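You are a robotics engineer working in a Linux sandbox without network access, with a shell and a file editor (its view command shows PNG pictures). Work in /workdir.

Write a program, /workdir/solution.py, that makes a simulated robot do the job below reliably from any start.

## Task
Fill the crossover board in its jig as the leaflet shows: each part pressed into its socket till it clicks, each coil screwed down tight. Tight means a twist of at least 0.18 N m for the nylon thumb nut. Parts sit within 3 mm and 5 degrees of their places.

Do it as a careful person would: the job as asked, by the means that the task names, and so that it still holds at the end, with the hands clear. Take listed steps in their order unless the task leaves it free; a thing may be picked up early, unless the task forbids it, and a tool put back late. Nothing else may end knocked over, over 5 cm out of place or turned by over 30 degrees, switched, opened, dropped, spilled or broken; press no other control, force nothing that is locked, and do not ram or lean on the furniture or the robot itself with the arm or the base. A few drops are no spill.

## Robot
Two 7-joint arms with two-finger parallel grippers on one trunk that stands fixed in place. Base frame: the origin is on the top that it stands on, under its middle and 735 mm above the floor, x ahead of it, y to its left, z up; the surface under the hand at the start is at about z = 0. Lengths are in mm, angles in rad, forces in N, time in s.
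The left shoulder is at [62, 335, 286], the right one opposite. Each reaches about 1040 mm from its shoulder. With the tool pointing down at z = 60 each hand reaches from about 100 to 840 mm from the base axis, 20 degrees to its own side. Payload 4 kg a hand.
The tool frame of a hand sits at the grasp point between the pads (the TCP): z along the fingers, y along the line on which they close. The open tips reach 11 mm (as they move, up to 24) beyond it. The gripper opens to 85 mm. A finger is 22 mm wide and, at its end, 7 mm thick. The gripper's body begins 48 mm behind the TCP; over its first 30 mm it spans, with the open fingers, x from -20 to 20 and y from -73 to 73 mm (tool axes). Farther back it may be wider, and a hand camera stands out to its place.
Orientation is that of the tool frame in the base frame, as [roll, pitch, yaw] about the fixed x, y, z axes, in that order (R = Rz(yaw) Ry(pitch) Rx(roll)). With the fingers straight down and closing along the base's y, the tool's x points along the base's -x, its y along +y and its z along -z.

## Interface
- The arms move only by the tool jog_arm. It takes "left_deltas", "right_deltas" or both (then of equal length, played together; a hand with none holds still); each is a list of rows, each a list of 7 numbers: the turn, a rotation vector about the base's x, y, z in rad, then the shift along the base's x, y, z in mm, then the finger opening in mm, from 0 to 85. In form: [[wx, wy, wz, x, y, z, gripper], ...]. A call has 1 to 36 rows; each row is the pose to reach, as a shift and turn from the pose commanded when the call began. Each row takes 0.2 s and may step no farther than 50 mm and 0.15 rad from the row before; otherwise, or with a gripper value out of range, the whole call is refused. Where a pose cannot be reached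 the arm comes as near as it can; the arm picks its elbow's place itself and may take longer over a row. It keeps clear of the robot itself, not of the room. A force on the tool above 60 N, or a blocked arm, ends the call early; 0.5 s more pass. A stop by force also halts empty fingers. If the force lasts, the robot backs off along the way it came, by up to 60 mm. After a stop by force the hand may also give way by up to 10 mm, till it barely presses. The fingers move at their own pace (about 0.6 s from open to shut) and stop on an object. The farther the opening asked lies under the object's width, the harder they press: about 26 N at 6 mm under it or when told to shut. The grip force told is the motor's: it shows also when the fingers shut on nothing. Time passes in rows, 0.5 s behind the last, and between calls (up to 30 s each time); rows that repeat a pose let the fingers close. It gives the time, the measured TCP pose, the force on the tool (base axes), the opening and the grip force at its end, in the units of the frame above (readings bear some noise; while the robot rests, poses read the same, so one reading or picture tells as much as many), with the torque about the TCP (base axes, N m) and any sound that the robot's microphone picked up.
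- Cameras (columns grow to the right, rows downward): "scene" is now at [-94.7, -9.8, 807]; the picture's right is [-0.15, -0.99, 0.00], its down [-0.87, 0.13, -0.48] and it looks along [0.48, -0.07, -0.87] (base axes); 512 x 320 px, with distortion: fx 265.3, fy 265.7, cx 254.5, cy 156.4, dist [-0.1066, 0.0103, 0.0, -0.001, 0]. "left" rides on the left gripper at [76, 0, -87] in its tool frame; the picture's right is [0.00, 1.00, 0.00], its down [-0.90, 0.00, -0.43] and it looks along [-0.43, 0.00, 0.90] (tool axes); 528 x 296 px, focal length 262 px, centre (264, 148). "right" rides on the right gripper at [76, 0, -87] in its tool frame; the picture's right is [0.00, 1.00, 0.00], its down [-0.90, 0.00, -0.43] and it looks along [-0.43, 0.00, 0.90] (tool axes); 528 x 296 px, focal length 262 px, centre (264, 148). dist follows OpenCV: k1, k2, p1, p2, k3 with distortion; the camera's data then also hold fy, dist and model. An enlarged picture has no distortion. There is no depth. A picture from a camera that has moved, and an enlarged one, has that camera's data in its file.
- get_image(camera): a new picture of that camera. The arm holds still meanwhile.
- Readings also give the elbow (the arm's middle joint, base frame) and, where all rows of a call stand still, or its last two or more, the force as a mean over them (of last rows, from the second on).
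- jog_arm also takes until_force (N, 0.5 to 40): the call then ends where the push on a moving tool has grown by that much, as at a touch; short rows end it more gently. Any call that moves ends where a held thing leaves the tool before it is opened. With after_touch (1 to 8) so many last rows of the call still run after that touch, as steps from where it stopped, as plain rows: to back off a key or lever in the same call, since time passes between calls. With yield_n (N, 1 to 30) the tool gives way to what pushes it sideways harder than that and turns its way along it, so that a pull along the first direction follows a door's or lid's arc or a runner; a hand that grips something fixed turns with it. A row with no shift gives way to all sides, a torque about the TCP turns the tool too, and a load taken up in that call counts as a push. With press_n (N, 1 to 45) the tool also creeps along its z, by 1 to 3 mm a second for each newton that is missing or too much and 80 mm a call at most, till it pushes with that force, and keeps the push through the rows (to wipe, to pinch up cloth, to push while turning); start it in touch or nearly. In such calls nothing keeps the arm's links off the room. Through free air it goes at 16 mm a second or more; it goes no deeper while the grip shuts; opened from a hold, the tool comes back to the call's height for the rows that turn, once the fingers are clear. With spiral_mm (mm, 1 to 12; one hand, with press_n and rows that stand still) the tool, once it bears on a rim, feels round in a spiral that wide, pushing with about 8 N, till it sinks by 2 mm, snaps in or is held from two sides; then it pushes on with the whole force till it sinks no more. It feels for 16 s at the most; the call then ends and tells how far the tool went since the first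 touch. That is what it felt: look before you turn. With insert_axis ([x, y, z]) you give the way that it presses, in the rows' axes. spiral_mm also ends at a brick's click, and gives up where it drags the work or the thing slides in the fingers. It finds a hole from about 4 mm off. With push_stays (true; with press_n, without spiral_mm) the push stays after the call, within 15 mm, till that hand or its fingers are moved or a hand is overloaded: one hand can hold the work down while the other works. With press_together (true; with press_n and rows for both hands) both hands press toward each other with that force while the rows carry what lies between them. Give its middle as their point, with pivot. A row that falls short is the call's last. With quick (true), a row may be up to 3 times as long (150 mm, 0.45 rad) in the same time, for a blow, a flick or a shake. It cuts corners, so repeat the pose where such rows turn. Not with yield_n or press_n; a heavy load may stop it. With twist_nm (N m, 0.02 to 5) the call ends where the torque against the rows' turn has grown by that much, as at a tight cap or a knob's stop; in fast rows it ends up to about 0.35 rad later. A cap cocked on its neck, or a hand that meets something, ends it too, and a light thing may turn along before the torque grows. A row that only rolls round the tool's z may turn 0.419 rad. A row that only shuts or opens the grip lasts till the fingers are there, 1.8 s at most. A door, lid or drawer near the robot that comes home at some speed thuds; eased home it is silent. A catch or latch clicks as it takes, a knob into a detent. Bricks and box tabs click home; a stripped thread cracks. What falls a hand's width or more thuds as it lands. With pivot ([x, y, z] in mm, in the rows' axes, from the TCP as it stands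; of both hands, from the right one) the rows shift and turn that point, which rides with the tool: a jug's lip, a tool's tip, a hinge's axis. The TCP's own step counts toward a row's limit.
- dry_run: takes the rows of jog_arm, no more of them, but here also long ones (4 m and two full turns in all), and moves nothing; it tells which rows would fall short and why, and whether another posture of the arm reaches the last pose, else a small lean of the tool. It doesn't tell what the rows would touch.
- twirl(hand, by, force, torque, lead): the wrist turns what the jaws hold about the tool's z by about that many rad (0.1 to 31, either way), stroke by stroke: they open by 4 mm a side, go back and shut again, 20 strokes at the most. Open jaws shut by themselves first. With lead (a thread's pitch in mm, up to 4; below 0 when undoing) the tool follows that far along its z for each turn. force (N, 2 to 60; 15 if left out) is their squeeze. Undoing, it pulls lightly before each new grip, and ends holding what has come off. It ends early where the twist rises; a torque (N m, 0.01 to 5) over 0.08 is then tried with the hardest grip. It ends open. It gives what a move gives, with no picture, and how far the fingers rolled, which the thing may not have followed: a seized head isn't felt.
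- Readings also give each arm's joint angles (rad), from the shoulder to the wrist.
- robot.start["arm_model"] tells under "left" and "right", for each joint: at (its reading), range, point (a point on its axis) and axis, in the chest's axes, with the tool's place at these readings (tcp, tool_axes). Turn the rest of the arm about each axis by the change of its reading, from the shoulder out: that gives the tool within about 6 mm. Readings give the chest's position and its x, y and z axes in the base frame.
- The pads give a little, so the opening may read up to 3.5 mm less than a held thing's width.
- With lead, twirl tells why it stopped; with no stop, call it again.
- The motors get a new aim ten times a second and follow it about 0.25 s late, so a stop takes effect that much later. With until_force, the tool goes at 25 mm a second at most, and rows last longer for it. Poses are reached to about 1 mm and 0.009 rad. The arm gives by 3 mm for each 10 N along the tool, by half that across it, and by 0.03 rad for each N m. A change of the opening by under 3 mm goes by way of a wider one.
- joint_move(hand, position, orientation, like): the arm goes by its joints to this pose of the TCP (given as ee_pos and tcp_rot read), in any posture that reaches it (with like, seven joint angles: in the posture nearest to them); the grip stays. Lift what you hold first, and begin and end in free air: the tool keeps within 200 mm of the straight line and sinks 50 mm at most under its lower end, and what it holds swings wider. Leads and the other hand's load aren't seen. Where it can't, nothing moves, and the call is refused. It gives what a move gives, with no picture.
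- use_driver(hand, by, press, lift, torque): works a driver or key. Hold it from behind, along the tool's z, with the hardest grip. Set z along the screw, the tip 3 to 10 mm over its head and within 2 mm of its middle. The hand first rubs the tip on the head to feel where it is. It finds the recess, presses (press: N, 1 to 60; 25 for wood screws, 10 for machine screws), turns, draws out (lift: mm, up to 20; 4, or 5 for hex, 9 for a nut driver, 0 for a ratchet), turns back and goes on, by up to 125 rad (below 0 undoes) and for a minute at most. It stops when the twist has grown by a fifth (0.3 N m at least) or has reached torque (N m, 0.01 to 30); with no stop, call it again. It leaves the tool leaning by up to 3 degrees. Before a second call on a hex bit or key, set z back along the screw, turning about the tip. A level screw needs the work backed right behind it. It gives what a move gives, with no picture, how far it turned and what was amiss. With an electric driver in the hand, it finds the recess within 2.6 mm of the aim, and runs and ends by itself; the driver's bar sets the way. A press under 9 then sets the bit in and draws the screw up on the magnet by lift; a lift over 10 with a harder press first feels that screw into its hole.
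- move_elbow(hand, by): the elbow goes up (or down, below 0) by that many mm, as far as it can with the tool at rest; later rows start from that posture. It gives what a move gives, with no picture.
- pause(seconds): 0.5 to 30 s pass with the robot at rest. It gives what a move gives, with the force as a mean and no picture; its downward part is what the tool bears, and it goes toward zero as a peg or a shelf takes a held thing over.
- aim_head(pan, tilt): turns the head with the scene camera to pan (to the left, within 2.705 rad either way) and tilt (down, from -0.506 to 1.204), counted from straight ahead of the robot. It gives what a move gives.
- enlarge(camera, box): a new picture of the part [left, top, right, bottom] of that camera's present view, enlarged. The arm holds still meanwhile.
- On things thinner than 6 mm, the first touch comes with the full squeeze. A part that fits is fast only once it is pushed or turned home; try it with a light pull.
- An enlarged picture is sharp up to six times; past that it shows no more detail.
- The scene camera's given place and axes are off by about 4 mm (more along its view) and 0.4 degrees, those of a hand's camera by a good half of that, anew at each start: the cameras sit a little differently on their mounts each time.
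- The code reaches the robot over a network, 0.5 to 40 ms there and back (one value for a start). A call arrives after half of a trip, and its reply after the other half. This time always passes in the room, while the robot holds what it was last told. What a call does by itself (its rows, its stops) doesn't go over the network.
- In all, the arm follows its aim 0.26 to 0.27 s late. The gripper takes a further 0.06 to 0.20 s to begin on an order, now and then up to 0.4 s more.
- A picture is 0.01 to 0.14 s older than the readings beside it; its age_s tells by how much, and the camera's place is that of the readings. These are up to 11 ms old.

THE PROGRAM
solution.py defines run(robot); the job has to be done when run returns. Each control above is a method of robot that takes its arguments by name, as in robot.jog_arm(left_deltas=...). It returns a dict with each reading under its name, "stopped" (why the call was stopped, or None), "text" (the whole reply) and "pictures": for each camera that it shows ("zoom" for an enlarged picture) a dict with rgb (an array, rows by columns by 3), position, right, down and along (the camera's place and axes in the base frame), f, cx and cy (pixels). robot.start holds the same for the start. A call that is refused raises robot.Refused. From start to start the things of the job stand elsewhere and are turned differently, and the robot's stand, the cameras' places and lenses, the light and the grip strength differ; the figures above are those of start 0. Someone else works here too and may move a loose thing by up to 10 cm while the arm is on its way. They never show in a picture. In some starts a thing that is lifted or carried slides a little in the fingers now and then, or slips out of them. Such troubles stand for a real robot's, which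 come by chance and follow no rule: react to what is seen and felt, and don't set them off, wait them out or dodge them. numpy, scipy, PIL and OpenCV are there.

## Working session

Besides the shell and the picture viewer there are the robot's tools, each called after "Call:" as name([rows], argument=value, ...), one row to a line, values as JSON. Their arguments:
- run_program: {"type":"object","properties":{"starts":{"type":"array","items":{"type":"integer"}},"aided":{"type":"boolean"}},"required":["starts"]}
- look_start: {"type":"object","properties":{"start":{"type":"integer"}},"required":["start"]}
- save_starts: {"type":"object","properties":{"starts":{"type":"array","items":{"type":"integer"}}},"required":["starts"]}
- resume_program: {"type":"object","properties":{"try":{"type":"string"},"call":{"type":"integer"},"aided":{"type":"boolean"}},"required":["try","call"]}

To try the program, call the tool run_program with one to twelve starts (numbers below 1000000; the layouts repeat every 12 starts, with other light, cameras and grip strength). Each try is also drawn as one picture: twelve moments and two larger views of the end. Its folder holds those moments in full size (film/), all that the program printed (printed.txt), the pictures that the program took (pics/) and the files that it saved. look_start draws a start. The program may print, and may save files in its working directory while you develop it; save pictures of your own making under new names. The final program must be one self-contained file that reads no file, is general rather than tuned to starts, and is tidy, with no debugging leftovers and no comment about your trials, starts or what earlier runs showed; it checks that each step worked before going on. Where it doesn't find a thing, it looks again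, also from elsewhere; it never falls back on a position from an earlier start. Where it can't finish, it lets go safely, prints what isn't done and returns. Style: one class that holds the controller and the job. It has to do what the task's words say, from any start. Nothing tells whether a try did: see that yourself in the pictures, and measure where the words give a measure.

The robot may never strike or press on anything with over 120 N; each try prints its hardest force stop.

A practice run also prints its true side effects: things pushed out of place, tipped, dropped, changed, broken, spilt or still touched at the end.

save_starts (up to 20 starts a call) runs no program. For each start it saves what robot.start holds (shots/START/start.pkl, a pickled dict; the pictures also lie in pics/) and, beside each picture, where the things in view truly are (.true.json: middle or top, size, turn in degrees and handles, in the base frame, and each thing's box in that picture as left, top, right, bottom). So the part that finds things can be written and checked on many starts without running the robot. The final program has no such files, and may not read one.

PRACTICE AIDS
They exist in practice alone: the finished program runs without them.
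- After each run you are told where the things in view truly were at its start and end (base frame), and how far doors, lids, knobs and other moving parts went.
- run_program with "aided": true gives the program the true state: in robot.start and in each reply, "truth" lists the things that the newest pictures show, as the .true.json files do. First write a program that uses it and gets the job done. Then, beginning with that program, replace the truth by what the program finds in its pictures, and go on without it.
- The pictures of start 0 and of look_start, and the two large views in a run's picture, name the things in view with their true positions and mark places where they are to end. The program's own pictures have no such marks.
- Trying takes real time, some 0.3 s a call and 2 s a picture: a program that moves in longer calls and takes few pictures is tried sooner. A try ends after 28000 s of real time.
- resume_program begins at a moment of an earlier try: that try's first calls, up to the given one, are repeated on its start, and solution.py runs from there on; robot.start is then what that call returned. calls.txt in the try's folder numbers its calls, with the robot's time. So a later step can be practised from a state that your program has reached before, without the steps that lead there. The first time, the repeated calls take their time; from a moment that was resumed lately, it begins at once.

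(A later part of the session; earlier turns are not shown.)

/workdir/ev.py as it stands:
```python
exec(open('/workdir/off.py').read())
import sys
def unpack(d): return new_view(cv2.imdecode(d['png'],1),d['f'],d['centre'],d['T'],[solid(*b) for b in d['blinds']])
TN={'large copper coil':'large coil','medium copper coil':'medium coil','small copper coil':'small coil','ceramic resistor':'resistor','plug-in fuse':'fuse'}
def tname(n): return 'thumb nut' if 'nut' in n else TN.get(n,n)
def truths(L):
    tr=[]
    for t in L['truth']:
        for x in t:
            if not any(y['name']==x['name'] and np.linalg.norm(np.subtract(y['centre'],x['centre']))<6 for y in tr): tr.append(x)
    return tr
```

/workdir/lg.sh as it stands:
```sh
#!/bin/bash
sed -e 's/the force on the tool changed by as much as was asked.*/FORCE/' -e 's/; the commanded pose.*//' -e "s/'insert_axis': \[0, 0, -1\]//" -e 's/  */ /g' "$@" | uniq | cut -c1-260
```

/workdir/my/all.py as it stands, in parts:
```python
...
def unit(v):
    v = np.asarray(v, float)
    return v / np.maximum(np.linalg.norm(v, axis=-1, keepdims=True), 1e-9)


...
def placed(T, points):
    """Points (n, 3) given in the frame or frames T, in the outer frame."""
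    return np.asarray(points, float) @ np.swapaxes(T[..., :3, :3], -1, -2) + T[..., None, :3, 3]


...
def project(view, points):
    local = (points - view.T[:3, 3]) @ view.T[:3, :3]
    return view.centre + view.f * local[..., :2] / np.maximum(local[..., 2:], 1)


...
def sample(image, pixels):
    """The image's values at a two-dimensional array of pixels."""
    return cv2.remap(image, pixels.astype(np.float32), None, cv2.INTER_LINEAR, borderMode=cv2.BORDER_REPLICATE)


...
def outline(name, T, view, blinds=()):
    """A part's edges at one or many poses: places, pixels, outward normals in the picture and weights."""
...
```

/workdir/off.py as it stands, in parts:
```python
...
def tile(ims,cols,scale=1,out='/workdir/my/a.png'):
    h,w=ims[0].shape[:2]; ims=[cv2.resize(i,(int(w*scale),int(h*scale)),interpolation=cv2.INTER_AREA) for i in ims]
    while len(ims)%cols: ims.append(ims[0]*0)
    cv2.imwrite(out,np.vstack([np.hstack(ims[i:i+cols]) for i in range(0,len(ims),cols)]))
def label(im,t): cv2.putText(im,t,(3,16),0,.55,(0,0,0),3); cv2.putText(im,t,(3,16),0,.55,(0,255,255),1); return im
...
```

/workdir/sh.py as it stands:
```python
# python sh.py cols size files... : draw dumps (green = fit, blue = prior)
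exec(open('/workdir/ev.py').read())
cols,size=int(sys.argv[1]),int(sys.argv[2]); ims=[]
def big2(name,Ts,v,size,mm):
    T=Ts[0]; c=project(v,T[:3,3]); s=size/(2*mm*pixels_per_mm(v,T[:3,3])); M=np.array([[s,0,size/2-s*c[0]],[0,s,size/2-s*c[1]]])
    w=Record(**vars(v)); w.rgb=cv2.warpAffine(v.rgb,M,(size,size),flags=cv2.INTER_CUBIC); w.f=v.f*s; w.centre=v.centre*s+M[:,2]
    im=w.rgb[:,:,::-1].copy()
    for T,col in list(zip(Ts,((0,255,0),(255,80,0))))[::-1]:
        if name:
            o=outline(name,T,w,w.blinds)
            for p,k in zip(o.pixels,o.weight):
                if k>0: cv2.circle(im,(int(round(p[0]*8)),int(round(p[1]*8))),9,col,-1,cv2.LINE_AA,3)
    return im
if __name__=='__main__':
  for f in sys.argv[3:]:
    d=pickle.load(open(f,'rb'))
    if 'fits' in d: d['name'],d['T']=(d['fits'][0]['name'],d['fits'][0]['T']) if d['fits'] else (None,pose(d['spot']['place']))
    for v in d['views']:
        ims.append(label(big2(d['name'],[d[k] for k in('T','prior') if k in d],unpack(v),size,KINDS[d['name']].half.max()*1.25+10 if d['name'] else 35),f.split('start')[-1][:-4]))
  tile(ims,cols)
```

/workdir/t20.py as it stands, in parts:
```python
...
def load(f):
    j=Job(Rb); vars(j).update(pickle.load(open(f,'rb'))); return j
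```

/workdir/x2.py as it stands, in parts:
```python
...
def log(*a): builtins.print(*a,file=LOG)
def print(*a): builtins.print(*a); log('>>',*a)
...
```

View /workdir/my/a.png

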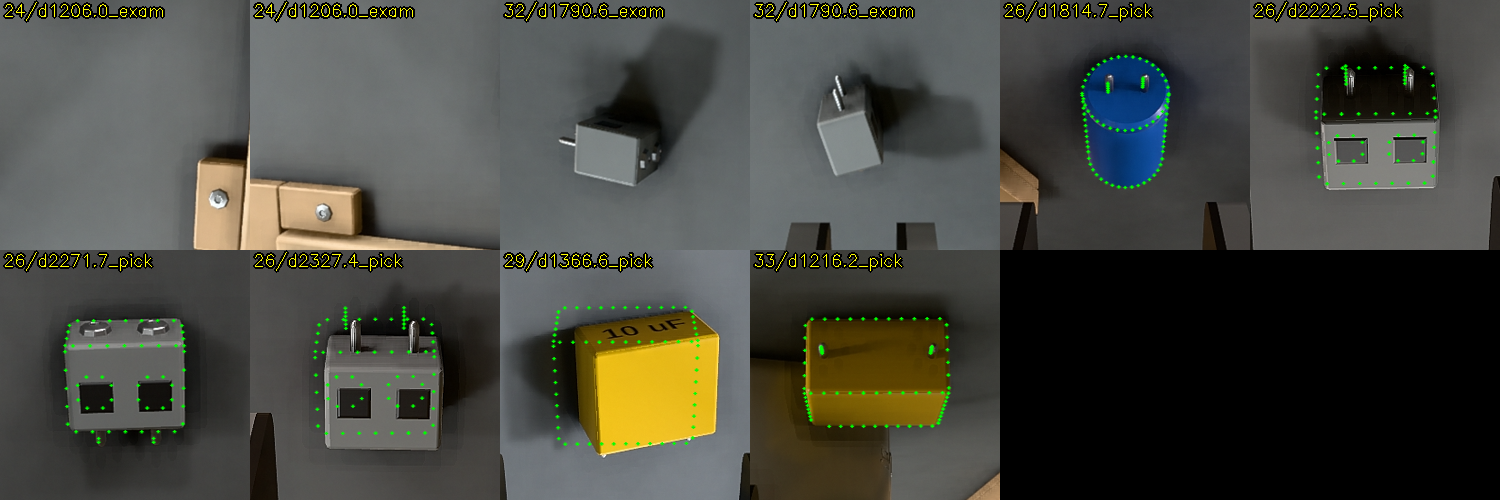

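```bash
cd /workdir && grep -B7 "Trouble at 1815" runs/015_start26/log.txt | bash lg.sh;  awk '/^21[0-9][0-9] .*INSTALL grey/{f=1} f' runs/015_start26/log.txt | bash lg.sh | head -48;  grep -B7 -A8 "Trouble at 1216" runs/015_start33/log.txt | bash lg.sh
```

```text
 1789 #941 jog_arm left {'press_n': 16, } F[-2.9, 2.7, 11.5] p[313.4, -195.4, 55.5] op18.0 ['heard: snap']
 stands_out -0.7159087270077293 ERR[-0.13 -0.07 -0.3 ]
1791 #944 real2718 INSTALL blue capacitor [315. -6. 38.]
 1798 examine grey [174. 213. 10.] [0] []
 1798 #950 pick blue capacitor left [151. 233. 10.] c1.5 tilt36 play5 X grip[ 2.72 -16.61 -18.6 ] z[-0.13 0.78 0.61]
 in left d[-2.39 0.22 1.86] r[-0.1 -0.21 0.15]
 ['install', 'fetch', 'pick_up', 'pick_up', 'come_in', 'come_in']
>> Trouble at 1815 s: the left hand met something 3 mm before its grip.
2168 #1182 real3352 INSTALL grey terminal block [ 267. -142. 29.]
 2168 #1182 pick grey terminal block right [482. 238. 7.] c2.4 tilt36 play5 X grip[-0. 20.27 -9.16] z[ 0. -0.81 0.59]
 in right d[ 0.34 1.14 -0.03] r[-0. 0.08 0.03]
 closed right 21.0 21.1 34.7 [0.7, -0.4, -0.6]
 2193 set_aside right grey terminal block
 2201 #1196 jog_arm right {'until_force': 4} F[-0.9, 0.2, -0.2] p[403.9, 182.8, 27.3] op21.1 ["stopped in row 16 (right hand): FORCE
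 at [410.1 179.87 7. ]
 2203 #1198 pick grey terminal block right [151. -79. 7.] c2.8 tilt12 play5 X grip[ -0. 20.17 -16.55] z[ 0. -0.98 0.21]
 in right d[-0.93 -1.8 -0.78] r[0.12 0.08 0.12]
 ['install', 'fetch', 'pick_up', 'pick_up', 'come_in', 'come_in']
>> Trouble at 2222 s: the right hand met something 2 mm before its grip.
 2227 scan [151. -79. 7.] []
2227 #1212 real3425 INSTALL grey terminal block [ 267. -142. 29.]
 2233 examine grey [151. -79. 7.] [0] ['grey terminal block q0.55 s68 c0.74 w124 [151. -79.9 7. ] up[-0. 1. -0.]']
 2233 #1218 pick grey terminal block left [151. -80. 7.] c3.2 tilt0 play5 X grip[ 0. 18.38 -13.5 ] z[ 0. -1. 0.]
 in left d[ 0.82 -1.73 0.68] r[ 0.03 -0.11 -0.07]
 ['install', 'fetch', 'pick_up', 'pick_up', 'come_in', 'come_in']
>> Trouble at 2272 s: the left hand met something 2 mm before its grip.
 2287 scan [151. -80. 7.] [('coil', [418.0, -298.0])]
2287 #1237 real3489 INSTALL grey terminal block [ 267. -142. 29.]
 2298 examine grey [410. 180. 7.] [0] ['grey terminal block q0.46 s59 c0.67 w128 [410.9 176.8 7. ] up[-0. 1. 0.]']
 2298 #1245 pick grey terminal block right [411. 177. 7.] c2.5 tilt0 play5 X grip[ 0. 18.39 -13.5 ] z[-0. -1. -0.]
 ['install', 'fetch', 'pick_up', 'pick_up']
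>> Trouble at 2327 s: the grey terminal block isn't where it was.
2327 #1250 real3537 INSTALL grey terminal block [ 267. -230. 29.]
 2332 examine grey [151. -80. 7.] [0] ['grey terminal block q0.57 s70 c0.73 w121 [151. -79.4 7. ] up[0. 1. 0.]']
 2332 #1256 pick grey terminal block right [151. -79. 7.] c4.0 tilt12 play5 X grip[ 0. 20.15 -16.55] z[-0. -0.98 0.21]
 in right d[ 0.25 0.42 -0.01] r[ 0.06 -0.2 0.13]
 closed right 21.0 20.9 33.7 [-0.3, 0.8, -0.6]
 held grey terminal block q0.30 s23 c0.11 w77 2 vs prior (tool) [-0.41 0.1 -0.29] [0.05 0.44 0.35] ERR[-0.41 -0.17 0.36]
 in left d[-0.01 -0.85 -0.38] r[-0.11 0.04 0.01]
 closed left 14.0 13.9 30.2 [0.1, 0.0, 1.3]
 held grey terminal block q0.39 s35 c0.79 w89 3 vs prior (tool) [-0.32 -0.01 -1.15] [-0. -0.08 0.05] ERR[-0.76 1.39 0.21]
 slid False d[ 0.03 0.01 -1.06] r[ 0.01 2.28 -0.01] own-vs-all d[-0.2 0. -0.18] r[ 0. 0.24 -0. ]
 2400 #1294 jog_arm left {'until_force': 4} F[1.0, -0.7, -1.7] p[267.0, -230.5, 51.8] op13.9 ['heard: snap', "stopped in row 11 (left hand): FORCE
 height d[-0.14 -0.4 0.78] r[-0.1 -0.1 0.4] [1.0, -0.7, -1.7]
 2402 #1295 jog_arm left {'press_n': 16, } F[-1.9, 6.7, 17.8] p[267.0, -230.5, 51.7] op13.9 []
 stands_out -1.067397518509484 ERR[-0.16 -0.04 0.25]
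 2409 scan [411. 177. 7.] [('grey', [321.0, 46.0])]
>> Not done: the grey terminal block at [-48. -22.] on the board.
{'dry_run': [259, 297, 0], 'jog_arm': [716, 2377, 2240], 'aim_head': [3, 3, 3], 'enlarge': [304, 251, 0], 'move_elbow': [21, 42, 35], 'twirl': [4, 265, 137]}
>> sim 2415.0 real 3651 cpu 365 MB 353
 stands_out 0.7537223996615872 ERR[ 0.02 -0.07 -0.18]
1193 #592 real1868 INSTALL yellow capacitor [ 265. -182. 35.]
 1193 #592 pick yellow capacitor right [ 96. -273. 9.] c1.5 tilt48 play5 X grip[ 0. 20.72 -20.77] z[-0. -0.67 0.74]
 in right d[ 0.81 -0.08 0.49] r[ 0.02 -0.42 0.2 ]
 closed right 32.0 32.0 35.6 [-0.6, -0.8, 0.7]
 1216 #603 jog_arm right {'until_force': 12} F[-0.1, -0.7, -0.5] p[94.4, -252.4, 46.4] op32.0 ["stopped in row 6 (right hand): FORCE
 ['install', 'fetch', 'pick_up', 'pick_up']
>> Trouble at 1216 s: the yellow capacitor caught on something.
 1219 set_aside right yellow capacitor
 1228 #607 jog_arm right {'until_force': 4} F[0.1, -0.8, 0.8] p[339.2, 196.6, 37.9] op32.0 ["stopped in row 12 (right hand): FORCE
 at [359.87 199.97 9. ]
1230 #609 real1905 INSTALL yellow capacitor [ 265. -182. 35.]
 1247 examine yellow [360. 200. 9.] [0] ['yellow capacitor q0.73 s96 c0.98 w132 [356.7 200.5 9. ] up[-0. 1. 0.]']
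 1247 #619 pick yellow capacitor right [357. 201. 9.] c0.1 tilt0 play5 X grip[ 0. 15.63 0. ] z[-0. -1. -0.]
 in right d[-0.66 0.09 0.34] r[-0.09 -0.17 0.24]
 closed right 32.0 32.2 43.4 [1.2, 0.5, 0.2]
```

```bash
cd /workdir && awk '/INSTALL blue capacitor/{f=1} /INSTALL fuse/{f=0} f' runs/015_start30/log.txt | bash lg.sh | grep -v "examine grey" | head -70
```

```text
1256 #700 real1914 INSTALL blue capacitor [315. -56. 38.]
 1256 #700 pick blue capacitor right [ 362. -393. 10.] c1.9 tilt12 play5 X grip[-10.15 14. -6.41] z[ 0.58 -0.79 0.19]
 in right d[ 0.54 -0.03 -0.54] r[ 0.3 -0.09 -0.08]
 closed right 20.0 19.4 28.3 [-0.1, -0.3, 0.3]
 held blue capacitor q0.64 s66 c0.90 w103 2 vs prior (tool) [-0.15 0.01 -0.33] [ 5. 0.72 -0.46] ERR[-0.15 0.62 0.37]
 in left d[ 0. 1.24 -0.19] r[ 0.09 -0. 0.01]
 closed left 20.0 19.9 28.1 [-0.1, 0.9, 0.0]
 held blue capacitor q0.50 s86 c0.80 w171 3 vs prior (tool) [ 0.17 -0.31 -0.15] [ 1.19 -1.42 3.62] ERR[ 0.48 -0.47 0.5 ]
 slid False d[-0.18 -0.23 0.52] r[ 0.07 -0.01 -0. ] own-vs-all d[ 0.09 -0. -0.08] r[ 0.11 -0.14 -0.01]
 1326 #740 jog_arm left {'until_force': 4} F[0.3, 0.4, -0.1] p[316.4, -56.2, 74.3] op19.9 ["stopped in row 7 (left hand): FORCE
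 height d[ 0.04 -0.02 5.49] r[ 0.01 0.09 -0.15] [0.3, 0.4, -0.1]
 1330 #741 jog_arm left {'press_n': 10, , 'spiral_mm': 3} F[0.7, 0.3, -0.6] p[315.9, -56.5, 68.8] op19.9 ['the left tool went since the first touch: [-0.4, -0.2, -5.2]', 'heard: snap', 'stopped in row 3 (left hand): it sank and bears again, or is held from two
 height d[-0.28 -0.52 -0.02] r[-0.39 -0.23 -0.83] [0.7, 0.3, -0.6]
 1331 #742 jog_arm left {'press_n': 16, } F[-2.1, 4.1, 15.3] p[315.8, -57.0, 68.5] op19.9 []
 stands_out 0.1451702263150949 ERR[-0.29 0.04 -0.2 ]
1333 #745 real2065 INSTALL blue capacitor [ 315. -284. 38.]
 1339 examine blue [340. 286. 10.] [0] ['blue capacitor q0.74 s107 c0.98 w144 [354.5 287.9 10. ] up[-0. -1. -0.]']
 1339 #751 pick blue capacitor right [354. 288. 10.] c1.7 tilt0 play5 X grip[ -0.07 -15.43 -4.61] z[0. 1. 0.01]
 in right d[ 0.29 -0.18 0.82] r[-0.43 0.23 -0.05]
 closed right 20.0 20.0 37.9 [0.1, -0.7, 0.1]
 held blue capacitor q0.69 s64 c0.78 w92 2 vs prior (tool) [-0.22 -0.09 -0.05] [26.71 1.74 0.05] ERR[ 0.03 -0.66 0.08]
 in left d[-0.2 -0.62 -0.3 ] r[ 0.42 0.07 -0.13]
 closed left 20.0 19.5 30.5 [0.2, -0.9, -0.6]
 held blue capacitor q0.50 s61 c0.69 w122 3 vs prior (tool) [ 0.08 0.05 -0.15] [ -0.01 -1.4 -19.99] ERR[-0.34 0.12 -0.45]
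 slid False d[ 0. -0.03 0.45] r[ 0.36 0.29 -0. ] own-vs-all d[ 0.03 -0.03 -0.14] r[-0.21 -0.23 -0. ]
 1413 #793 jog_arm left {'until_force': 4} F[-0.8, -0.7, 1.1] p[314.5, -283.5, 76.3] op19.5 ["stopped in row 9 (left hand): FORCE
 height d[-0.17 -0.06 5.31] r[ 0.14 0.31 -0.01] [-0.8, -0.7, 1.1]
 1430 #794 jog_arm left {'press_n': 10, , 'spiral_mm': 3} F[1.2, -0.9, 7.2] p[313.8, -283.9, 72.9] op19.5 ['the left tool went since the first touch: [-0.8, -0.1, -3.3]']
 height d[-0.56 -0.75 1.93] r[-0.41 -0.2 1.19] [1.2, -0.9, 7.2]
 1431 #795 jog_arm left {'press_n': 16, } F[0.4, 2.3, 15.5] p[313.4, -284.3, 72.6] op19.5 []
 1432 #796 jog_arm left {'press_n': 28, } F[-0.7, 5.0, 20.4] p[313.6, -285.2, 66.9] op19.5 []
 1434 #797 jog_arm left {'press_n': 40, } F[-2.7, 5.8, 25.3] p[313.8, -286.1, 55.7] op19.5 []
 ['install', 'plug_in']
>> Trouble at 1434 s: the blue capacitor doesn't click in.
 1436 set_aside left blue capacitor
 at [409.35 70.3 23. ]
1445 #803 real2286 INSTALL blue capacitor [ 315. -284. 38.]
 1448 examine blue [409. 70. 23.] [0] ['blue capacitor q0.72 s106 c0.97 w146 [423.3 85.8 10. ] up[ 0.4 -0.9 -0. ]']
 1448 #809 pick blue capacitor right [423. 86. 10.] c1.5 tilt0 play5 X grip[ 5.92 -14.16 -4.89] z[-0.39 0.92 0.03]
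 in right d[-0.37 -0.34 -0.08] r[0.09 0.11 0.08]
 closed right 20.0 19.5 37.5 [0.0, -0.2, 0.7]
 held blue capacitor q0.67 s60 c0.92 w90 2 vs prior (tool) [ 0.02 -0.08 -0. ] [-16.44 0.14 -0.43] ERR[ 0.01 0.67 -0.02]
 in left d[-1.1 -0.89 -0.07] r[-0.13 0.12 -0.04]
 closed left 20.0 19.7 37.9 [0.0, 0.5, -0.4]
 held blue capacitor q0.57 s83 c0.64 w144 3 vs prior (tool) [-0. 0.11 0.16] [-0.15 -1.3 -8.42] ERR[-0.34 0.58 -0.11]
 slid False d[ 0.05 -0.08 -0.37] r[0.5 0.26 0. ] own-vs-all d[-0.13 0.22 0.46] r[-0.48 -0.22 0. ]
 1519 #849 jog_arm left {'until_force': 4} F[-0.4, -0.2, 1.0] p[314.6, -282.0, 75.3] op19.7 ["stopped in row 9 (left hand): FORCE
 height d[-0.68 -0.01 5.55] r[ 0.02 0.07 -0.16] [-0.4, -0.2, 1.0]
 1536 #850 jog_arm left {'press_n': 10, , 'spiral_mm': 3} F[-2.4, 1.5, 8.9] p[316.7, -284.0, 72.5] op19.7 ['the left tool went since the first touch: [2.0, -1.8, -2.4]']
 height d[-2.62 2.09 2.75] r[ 0.13 -0.13 -1.65] [-2.4, 1.5, 8.9]
 1537 #851 jog_arm left {'press_n': 16, } F[-2.0, -1.4, 13.2] p[317.8, -285.9, 72.3] op19.7 []
 1538 #852 jog_arm left {'press_n': 28, } F[0.1, -5.6, 20.7] p[319.9, -290.8, 68.5] op19.7 []
 1539 #853 jog_arm left {'press_n': 40, } F[1.9, -8.4, 27.6] p[322.1, -295.6, 61.4] op19.7 []
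 ['install', 'plug_in']
>> Trouble at 1539 s: the blue capacitor doesn't click in.
 1542 set_aside left blue capacitor
 at [409.35 70.3 23. ]
1550 #859 real2449 INSTALL blue capacitor [ 315. -284. 38.]
 1554 examine blue [409. 70. 23.] [0] ['blue capacitor q0.69 s100 c0.95 w145 [399. 52.1 10. ] up[ 0.9 0.5 -0. ]']
 1554 #865 pick blue capacitor right [399. 52. 10.] c1.5 tilt12 play5 Y grip[15.1 8.14 -6.83] z[-0.86 -0.46 0.21]
 in right d[0.48 0.03 0.7 ] r[ 0.25 -0.09 0.2 ]
 closed right 20.0 19.9 27.8 [0.6, 0.1, 0.6]
 held blue capacitor q0.59 s61 c0.84 w103 2 vs prior (tool) [-0.51 0.11 -1.03] [ 3.81 0.44 -0.15] ERR[0.28 0.11 0.45]
 in left d[-0.42 0.24 0.28] r[-0.11 0.19 0.38]
 closed left 20.0 20.2 38.6 [0.5, 0.2, 1.0]
 held blue capacitor q0.54 s90 c0.78 w166 3 vs prior (tool) [-0.35 -0.1 -0.3 ] [ 0.39 -0.37 -2.5 ] ERR[-0.79 0.46 0.42]
 slid False d[-0.12 0.15 0.18] r[-0.53 -0.24 -0.01] own-vs-all d[-0.14 0.29 -0.15] r[0.5 0.28 0.01]
 1632 #905 jog_arm left {'until_force': 4} F[-0.4, -0.2, 0.3] p[315.5, -284.2, 72.8] op20.2 ["stopped in row 8 (left hand): FORCE
 height d[-0.5 0.15 5.23] r[-0.48 0.2 0.01] [-0.4, -0.2, 0.3]
 1644 #906 jog_arm left {'press_n': 10, , 'spiral_mm': 3} F[1.0, -0.3, 0.4] p[315.5, -283.2, 67.7] op20.2 ['the left tool went since the first touch: [0.1, 1.1, -5.1]', 'heard: snap', 'stopped in row 3 (left hand): it sank and bears again, or is held from two 
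```

```bash
cd /workdir && cat > t25.py <<'E'
import glob,re,sys,collections
S=collections.defaultdict(list)
for f in sorted(glob.glob(sys.argv[1]+'/log.txt')):
    name=None
    for l in open(f):
        m=re.search(r'INSTALL ([a-z ]+) \[',l)
        if m: name=m[1].split()[-1] if 'capac' not in m[1] else m[1].split()[0]; S[name].append('')
        elif 'spiral_mm' in l:
            m=re.search(r'first touch: \[([^\]]*)\]',l); S[name][-1]+=f"[{f.split('start')[1][:-8]}:{l.split()[0]} "+(m[1].replace(' ','') if m else '-')+']'
        elif 'slid True' in l: S[name][-1]+='(slid)'
        elif "'press_n': 28" in l: S[name][-1]+='!28'
for k,v in S.items(): print(k,len(v),' '.join(x for x in v if x))
E
python3 t25.py 'runs/015_start*'; ls runs/015_start30/d1[3456]*held*;  python3 sh.py 5 300 runs/015_start30/d1[3456]*held*
```

```text
coil 36 [28:169 -0.9,0.4,-26.9] [29:299 -1.9,1.9,0.0] [32:133 1.0,-1.7,-0.1]
nut 35 
resistor 36 [24:821 -0.4,0.0,-4.0] [24:880 -0.1,-0.1,-3.3] [26:1305 0.0,0.2,-4.5] [26:1383 0.1,0.1,-3.8] [26:1453 0.5,0.1,-3.2] [28:947 0.0,0.1,-3.9] [29:1090 -0.2,-0.2,-4.0] [30:751 0.5,0.2,-4.3] [30:821 0.2,0.0,-3.8] [30:892 0.2,-0.1,-5.2] [31:985 0.0,0.1,-4.3] [32:795 0.3,-0.3,-3.7] [32:859 0.0,0.2,-3.4] [32:964 -2.6,-0.1,-5.9] [33:847 -0.1,0.1,-2.9] [33:1044 0.2,0.2,-3.6]
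red 25 [25:1015 -0.1,0.6,-4.5] [26:1542 -0.2,1.6,-4.9] [26:1618 0.0,0.6,-4.0] [28:1096 0.0,0.1,-4.6] [29:1262 -0.1,0.0,-3.7] [29:1341 -0.1,0.9,-4.7] [31:1127 -0.1,-0.2,-4.1] [32:1116 0.8,-0.3,-4.6]
yellow 30 [25:1317 -0.9,0.0,-4.7] [25:1396 -0.6,0.2,-4.7] [26:1701 0.1,0.2,-3.6] [28:1248 -2.2,1.0,-4.7] [29:1456 0.4,0.1,-3.5] [31:1278 -0.3,-0.1,-4.3] [31:1426 0.2,0.2,-3.9] [32:1192 0.3,-0.1,-3.6] [33:1321 0.2,0.1,-5.1]
blue 29 [24:1442 0.8,-3.2,-7.5] [26:1911 -2.5,-0.8,-6.5] [26:2019 0.6,0.3,-5.3] [28:1336 1.4,-3.7,-8.8] [28:1421 -0.2,1.3,-5.9] [29:1588 -0.6,0.5,-4.1] [29:1682 -0.4,-0.4,-4.8] [30:1330 -0.4,-0.2,-5.2] [30:1430 -0.8,-0.1,-3.3]!28 [30:1536 2.0,-1.8,-2.4]!28 [30:1644 0.1,1.1,-5.1] [31:1515 -1.1,0.1,-5.3] [31:1592 -1.5,3.7,-5.4] [32:1361 -1.4,-1.9,-8.6] [32:1441 -0.2,-1.3,-8.4] [33:1554 -0.9,0.0,-6.2]
fuse 12 [24:1737 0.0,0.0,-3.0] [28:1478 0.0,0.7,-4.0] [30:1712 -0.2,1.3,-3.9] [31:1666 -0.1,-0.4,-3.8] [33:1629 0.1,0.7,-4.6]
block 42 (slid)
runs/015_start30/d1308.3_held.pkl
runs/015_start30/d1385.0_held.pkl
runs/015_start30/d1397.2_held.pkl
runs/015_start30/d1486.1_held.pkl
runs/015_start30/d1498.5_held.pkl
runs/015_start30/d1602.1_held.pkl
runs/015_start30/d1615.6_held.pkl
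runs/015_start30/d1677.6_held.pkl
runs/015_start30/d1689.4_held.pkl
```

View /workdir/my/a.png

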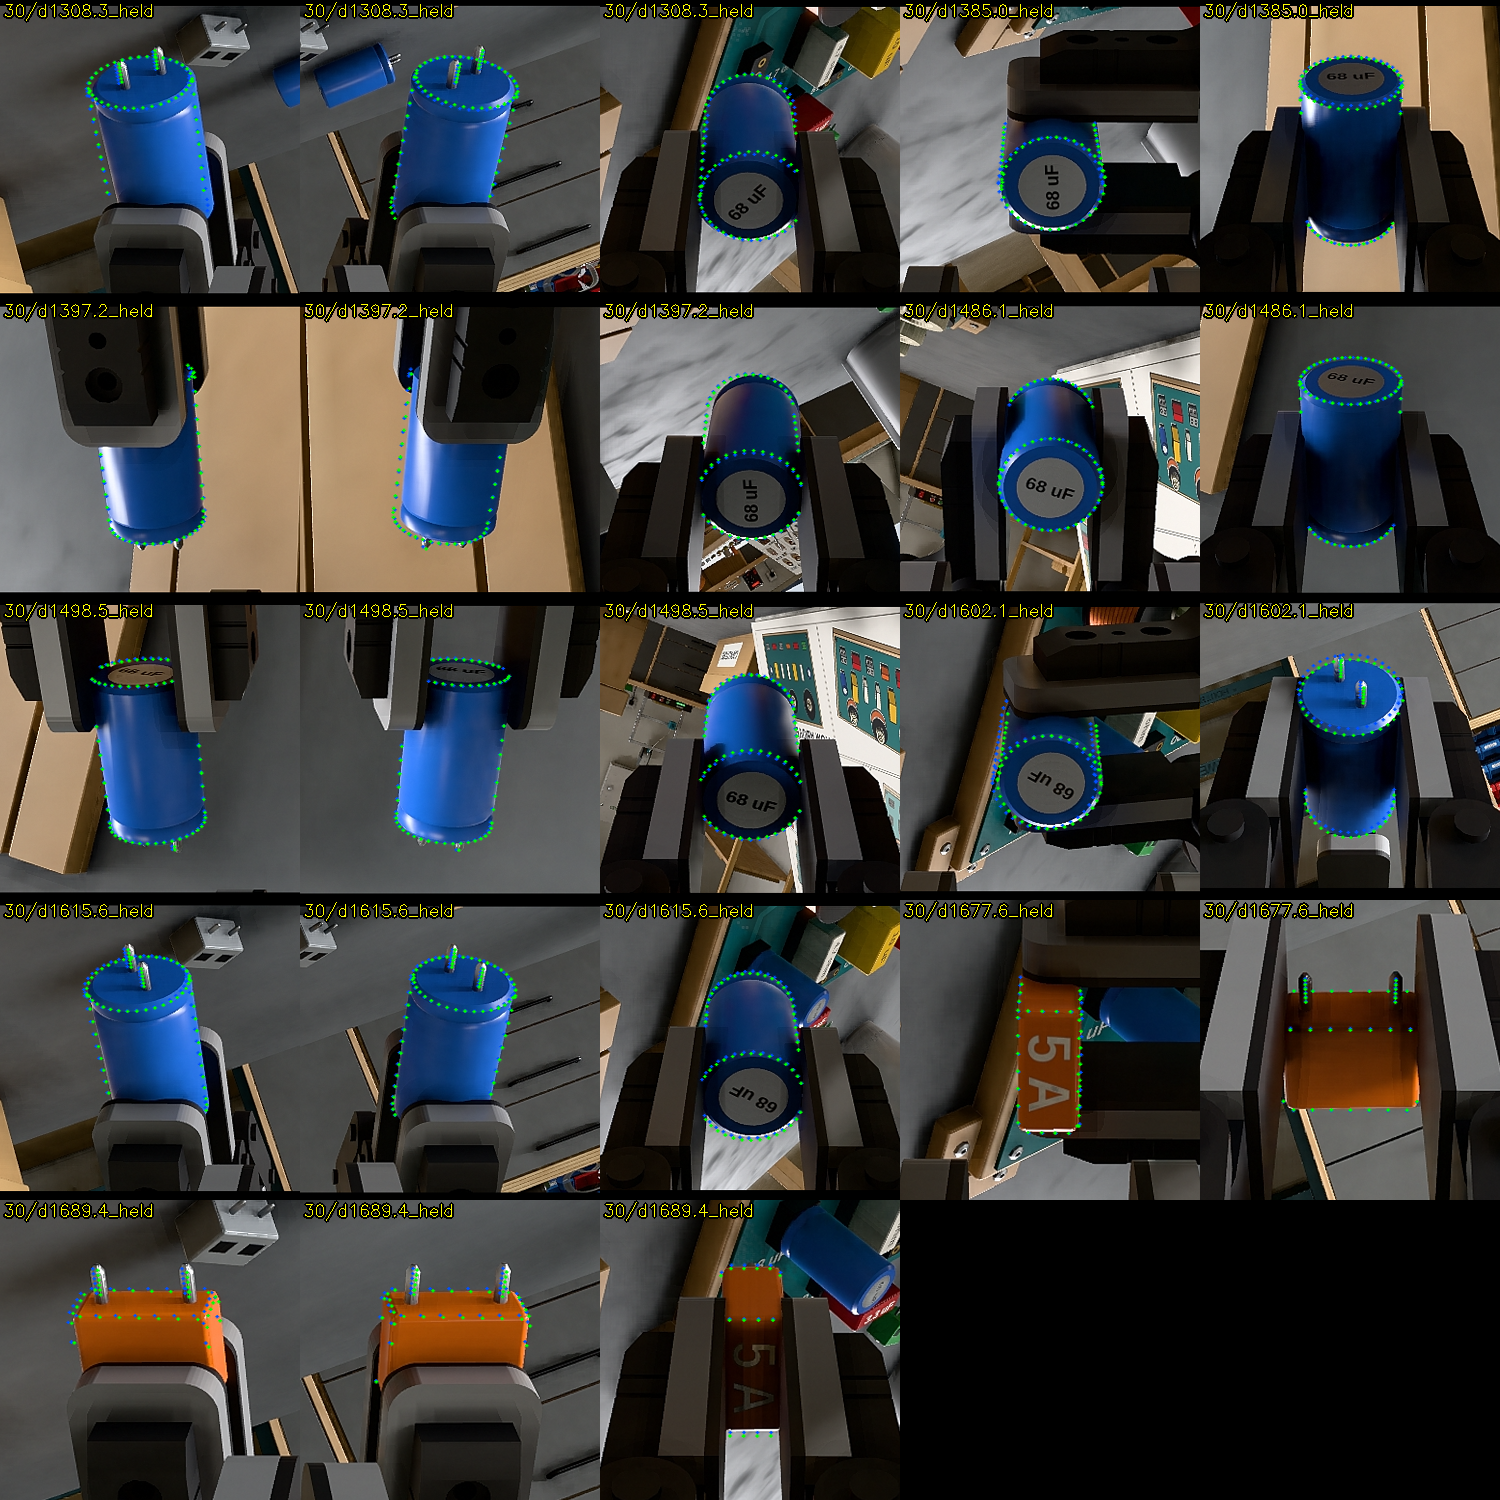

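```bash
cd /workdir && cat > t26.py <<'E'
exec(open('/workdir/ev.py').read())
import re
ims=[]
for f in sorted(glob.glob('runs/015_start*/d*_held.pkl')):
    d=pickle.load(open(f,'rb'))
    if d['name']!='blue capacitor' or len(d['views'])!=3: continue
    V=[unpack(v) for v in d['views']]; T=d['T']; t=float(f.split('/d')[-1][:6])
    pins=[int((o.weight[o.pins]>0).sum()) for v in V for o in [outline(d['name'],T,v,v.blinds)]]
    el=[round(np.degrees(np.arcsin(unit(v.T[:3,3]-T[:3,3])@T[:3,2]))) for v in V]
    g=np.stack(np.meshgrid(*[np.arange(-9,9.01,.125)]*2,[17]),-1)[:,:,0]; g[...,1]*=-1
    im=sample(V[2].rgb,project(V[2],placed(T,g.reshape(-1,3))).reshape(g.shape[:2]+(2,)))
    val=im.astype(np.float32).mean(-1); r=np.hypot(g[...,0],g[...,1]); dark=np.clip(np.median(val[r<6])*.8-val,0,None)*(r<6.2)
    m=cv2.moments(dark); ang=-.5*np.degrees(np.arctan2(2*m['mu11'],m['mu20']-m['mu02']))
    L=[l for l in open(f.split('/d')[0]+'/log.txt') if 'spiral_mm' in l and 0<float(l.split()[0])-t<45]
    print(f[14:-9],pins,el,f'label {ang:.1f}',re.search(r'first touch: (\[[^\]]*\])',L[0])[1] if L else 'direct')
    ims.append(label(cv2.resize(im[:,:,::-1],(200,200)),f[14:-9]))
tile(ims,7)
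E
OMP_NUM_THREADS=1 python3 t26.py
```

```text
24/d1420.2 [12, 12, 0] [-12, -12, 56] label -60.8 [0.8, -3.2, -7.5]
25/d1567.6 [2, 2, 0] [21, 21, 59] label -16.3 direct
25/d1687.6 [12, 12, 0] [-23, -23, 56] label 35.9 direct
26/d1884.2 [1, 0, 0] [20, 20, 59] label -38.9 [-2.5, -0.8, -6.5]
26/d1991.4 [0, 0, 0] [30, 30, 58] label -9.6 [0.6, 0.3, -5.3]
28/d1307.8 [0, 0, 0] [30, 31, 57] label -64.1 [1.4, -3.7, -8.8]
28/d1396.6 [0, 0, 0] [30, 31, 58] label -70.7 [-0.2, 1.3, -5.9]
29/d1565.6 [12, 12, 0] [-48, -49, 54] label 54.2 [-0.6, 0.5, -4.1]
29/d1660.0 [12, 12, 0] [-36, -36, 58] label 2.1 [-0.4, -0.4, -4.8]
30/d1308.3 [12, 12, 0] [-35, -34, 59] label 0.3 [-0.4, -0.2, -5.2]
30/d1397.2 [0, 1, 0] [25, 23, 60] label -45.2 [-0.8, -0.1, -3.3]
30/d1498.5 [2, 1, 0] [20, 20, 60] label -10.3 [2.0, -1.8, -2.4]
30/d1615.6 [12, 12, 0] [-36, -36, 58] label 19.3 [0.1, 1.1, -5.1]
31/d1495.1 [12, 12, 0] [-12, -12, 58] label -37.4 [-1.1, 0.1, -5.3]
31/d1565.1 [0, 0, 0] [33, 33, 57] label 19.7 [-1.5, 3.7, -5.4]
32/d1338.3 [12, 12, 0] [-36, -36, 59] label -9.4 [-1.4, -1.9, -8.6]
32/d1419.1 [12, 12, 0] [-35, -36, 58] label -4.4 [-0.2, -1.3, -8.4]
33/d1464.8 [12, 12, 0] [-12, -12, 57] label 62.4 direct
33/d1532.4 [12, 12, 0] [-35, -35, 57] label -0.1 [-0.9, 0.0, -6.2]
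```

View /workdir/my/a.png

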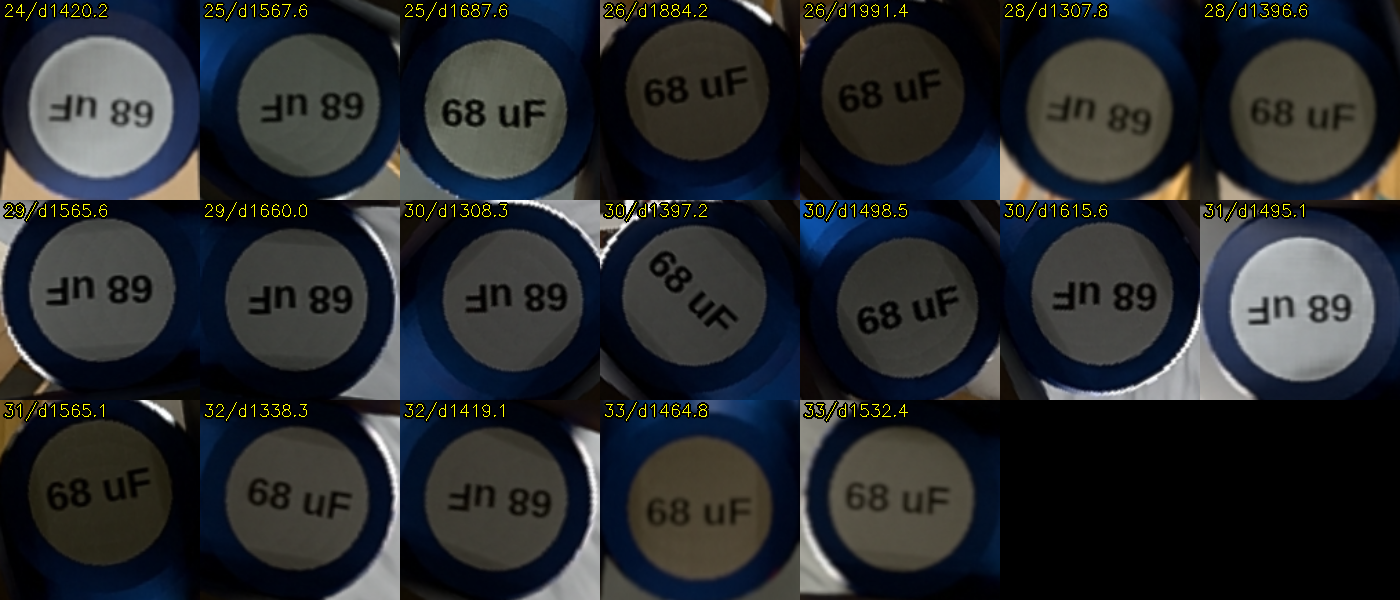

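```bash
cd /workdir && wc -l src/*.py x2.py
```

```text
    84 src/00_head.py
   176 src/10_geometry.py
    96 src/15_arm.py
   238 src/20_fit.py
   149 src/25_colour.py
   128 src/27_scene.py
   124 src/28_parts.py
   115 src/30_plan.py
   246 src/50_robot.py
   134 src/52_find.py
   157 src/54_plan.py
   229 src/56_work.py
   116 src/58_job.py
    84 x2.py
  2076 total
```

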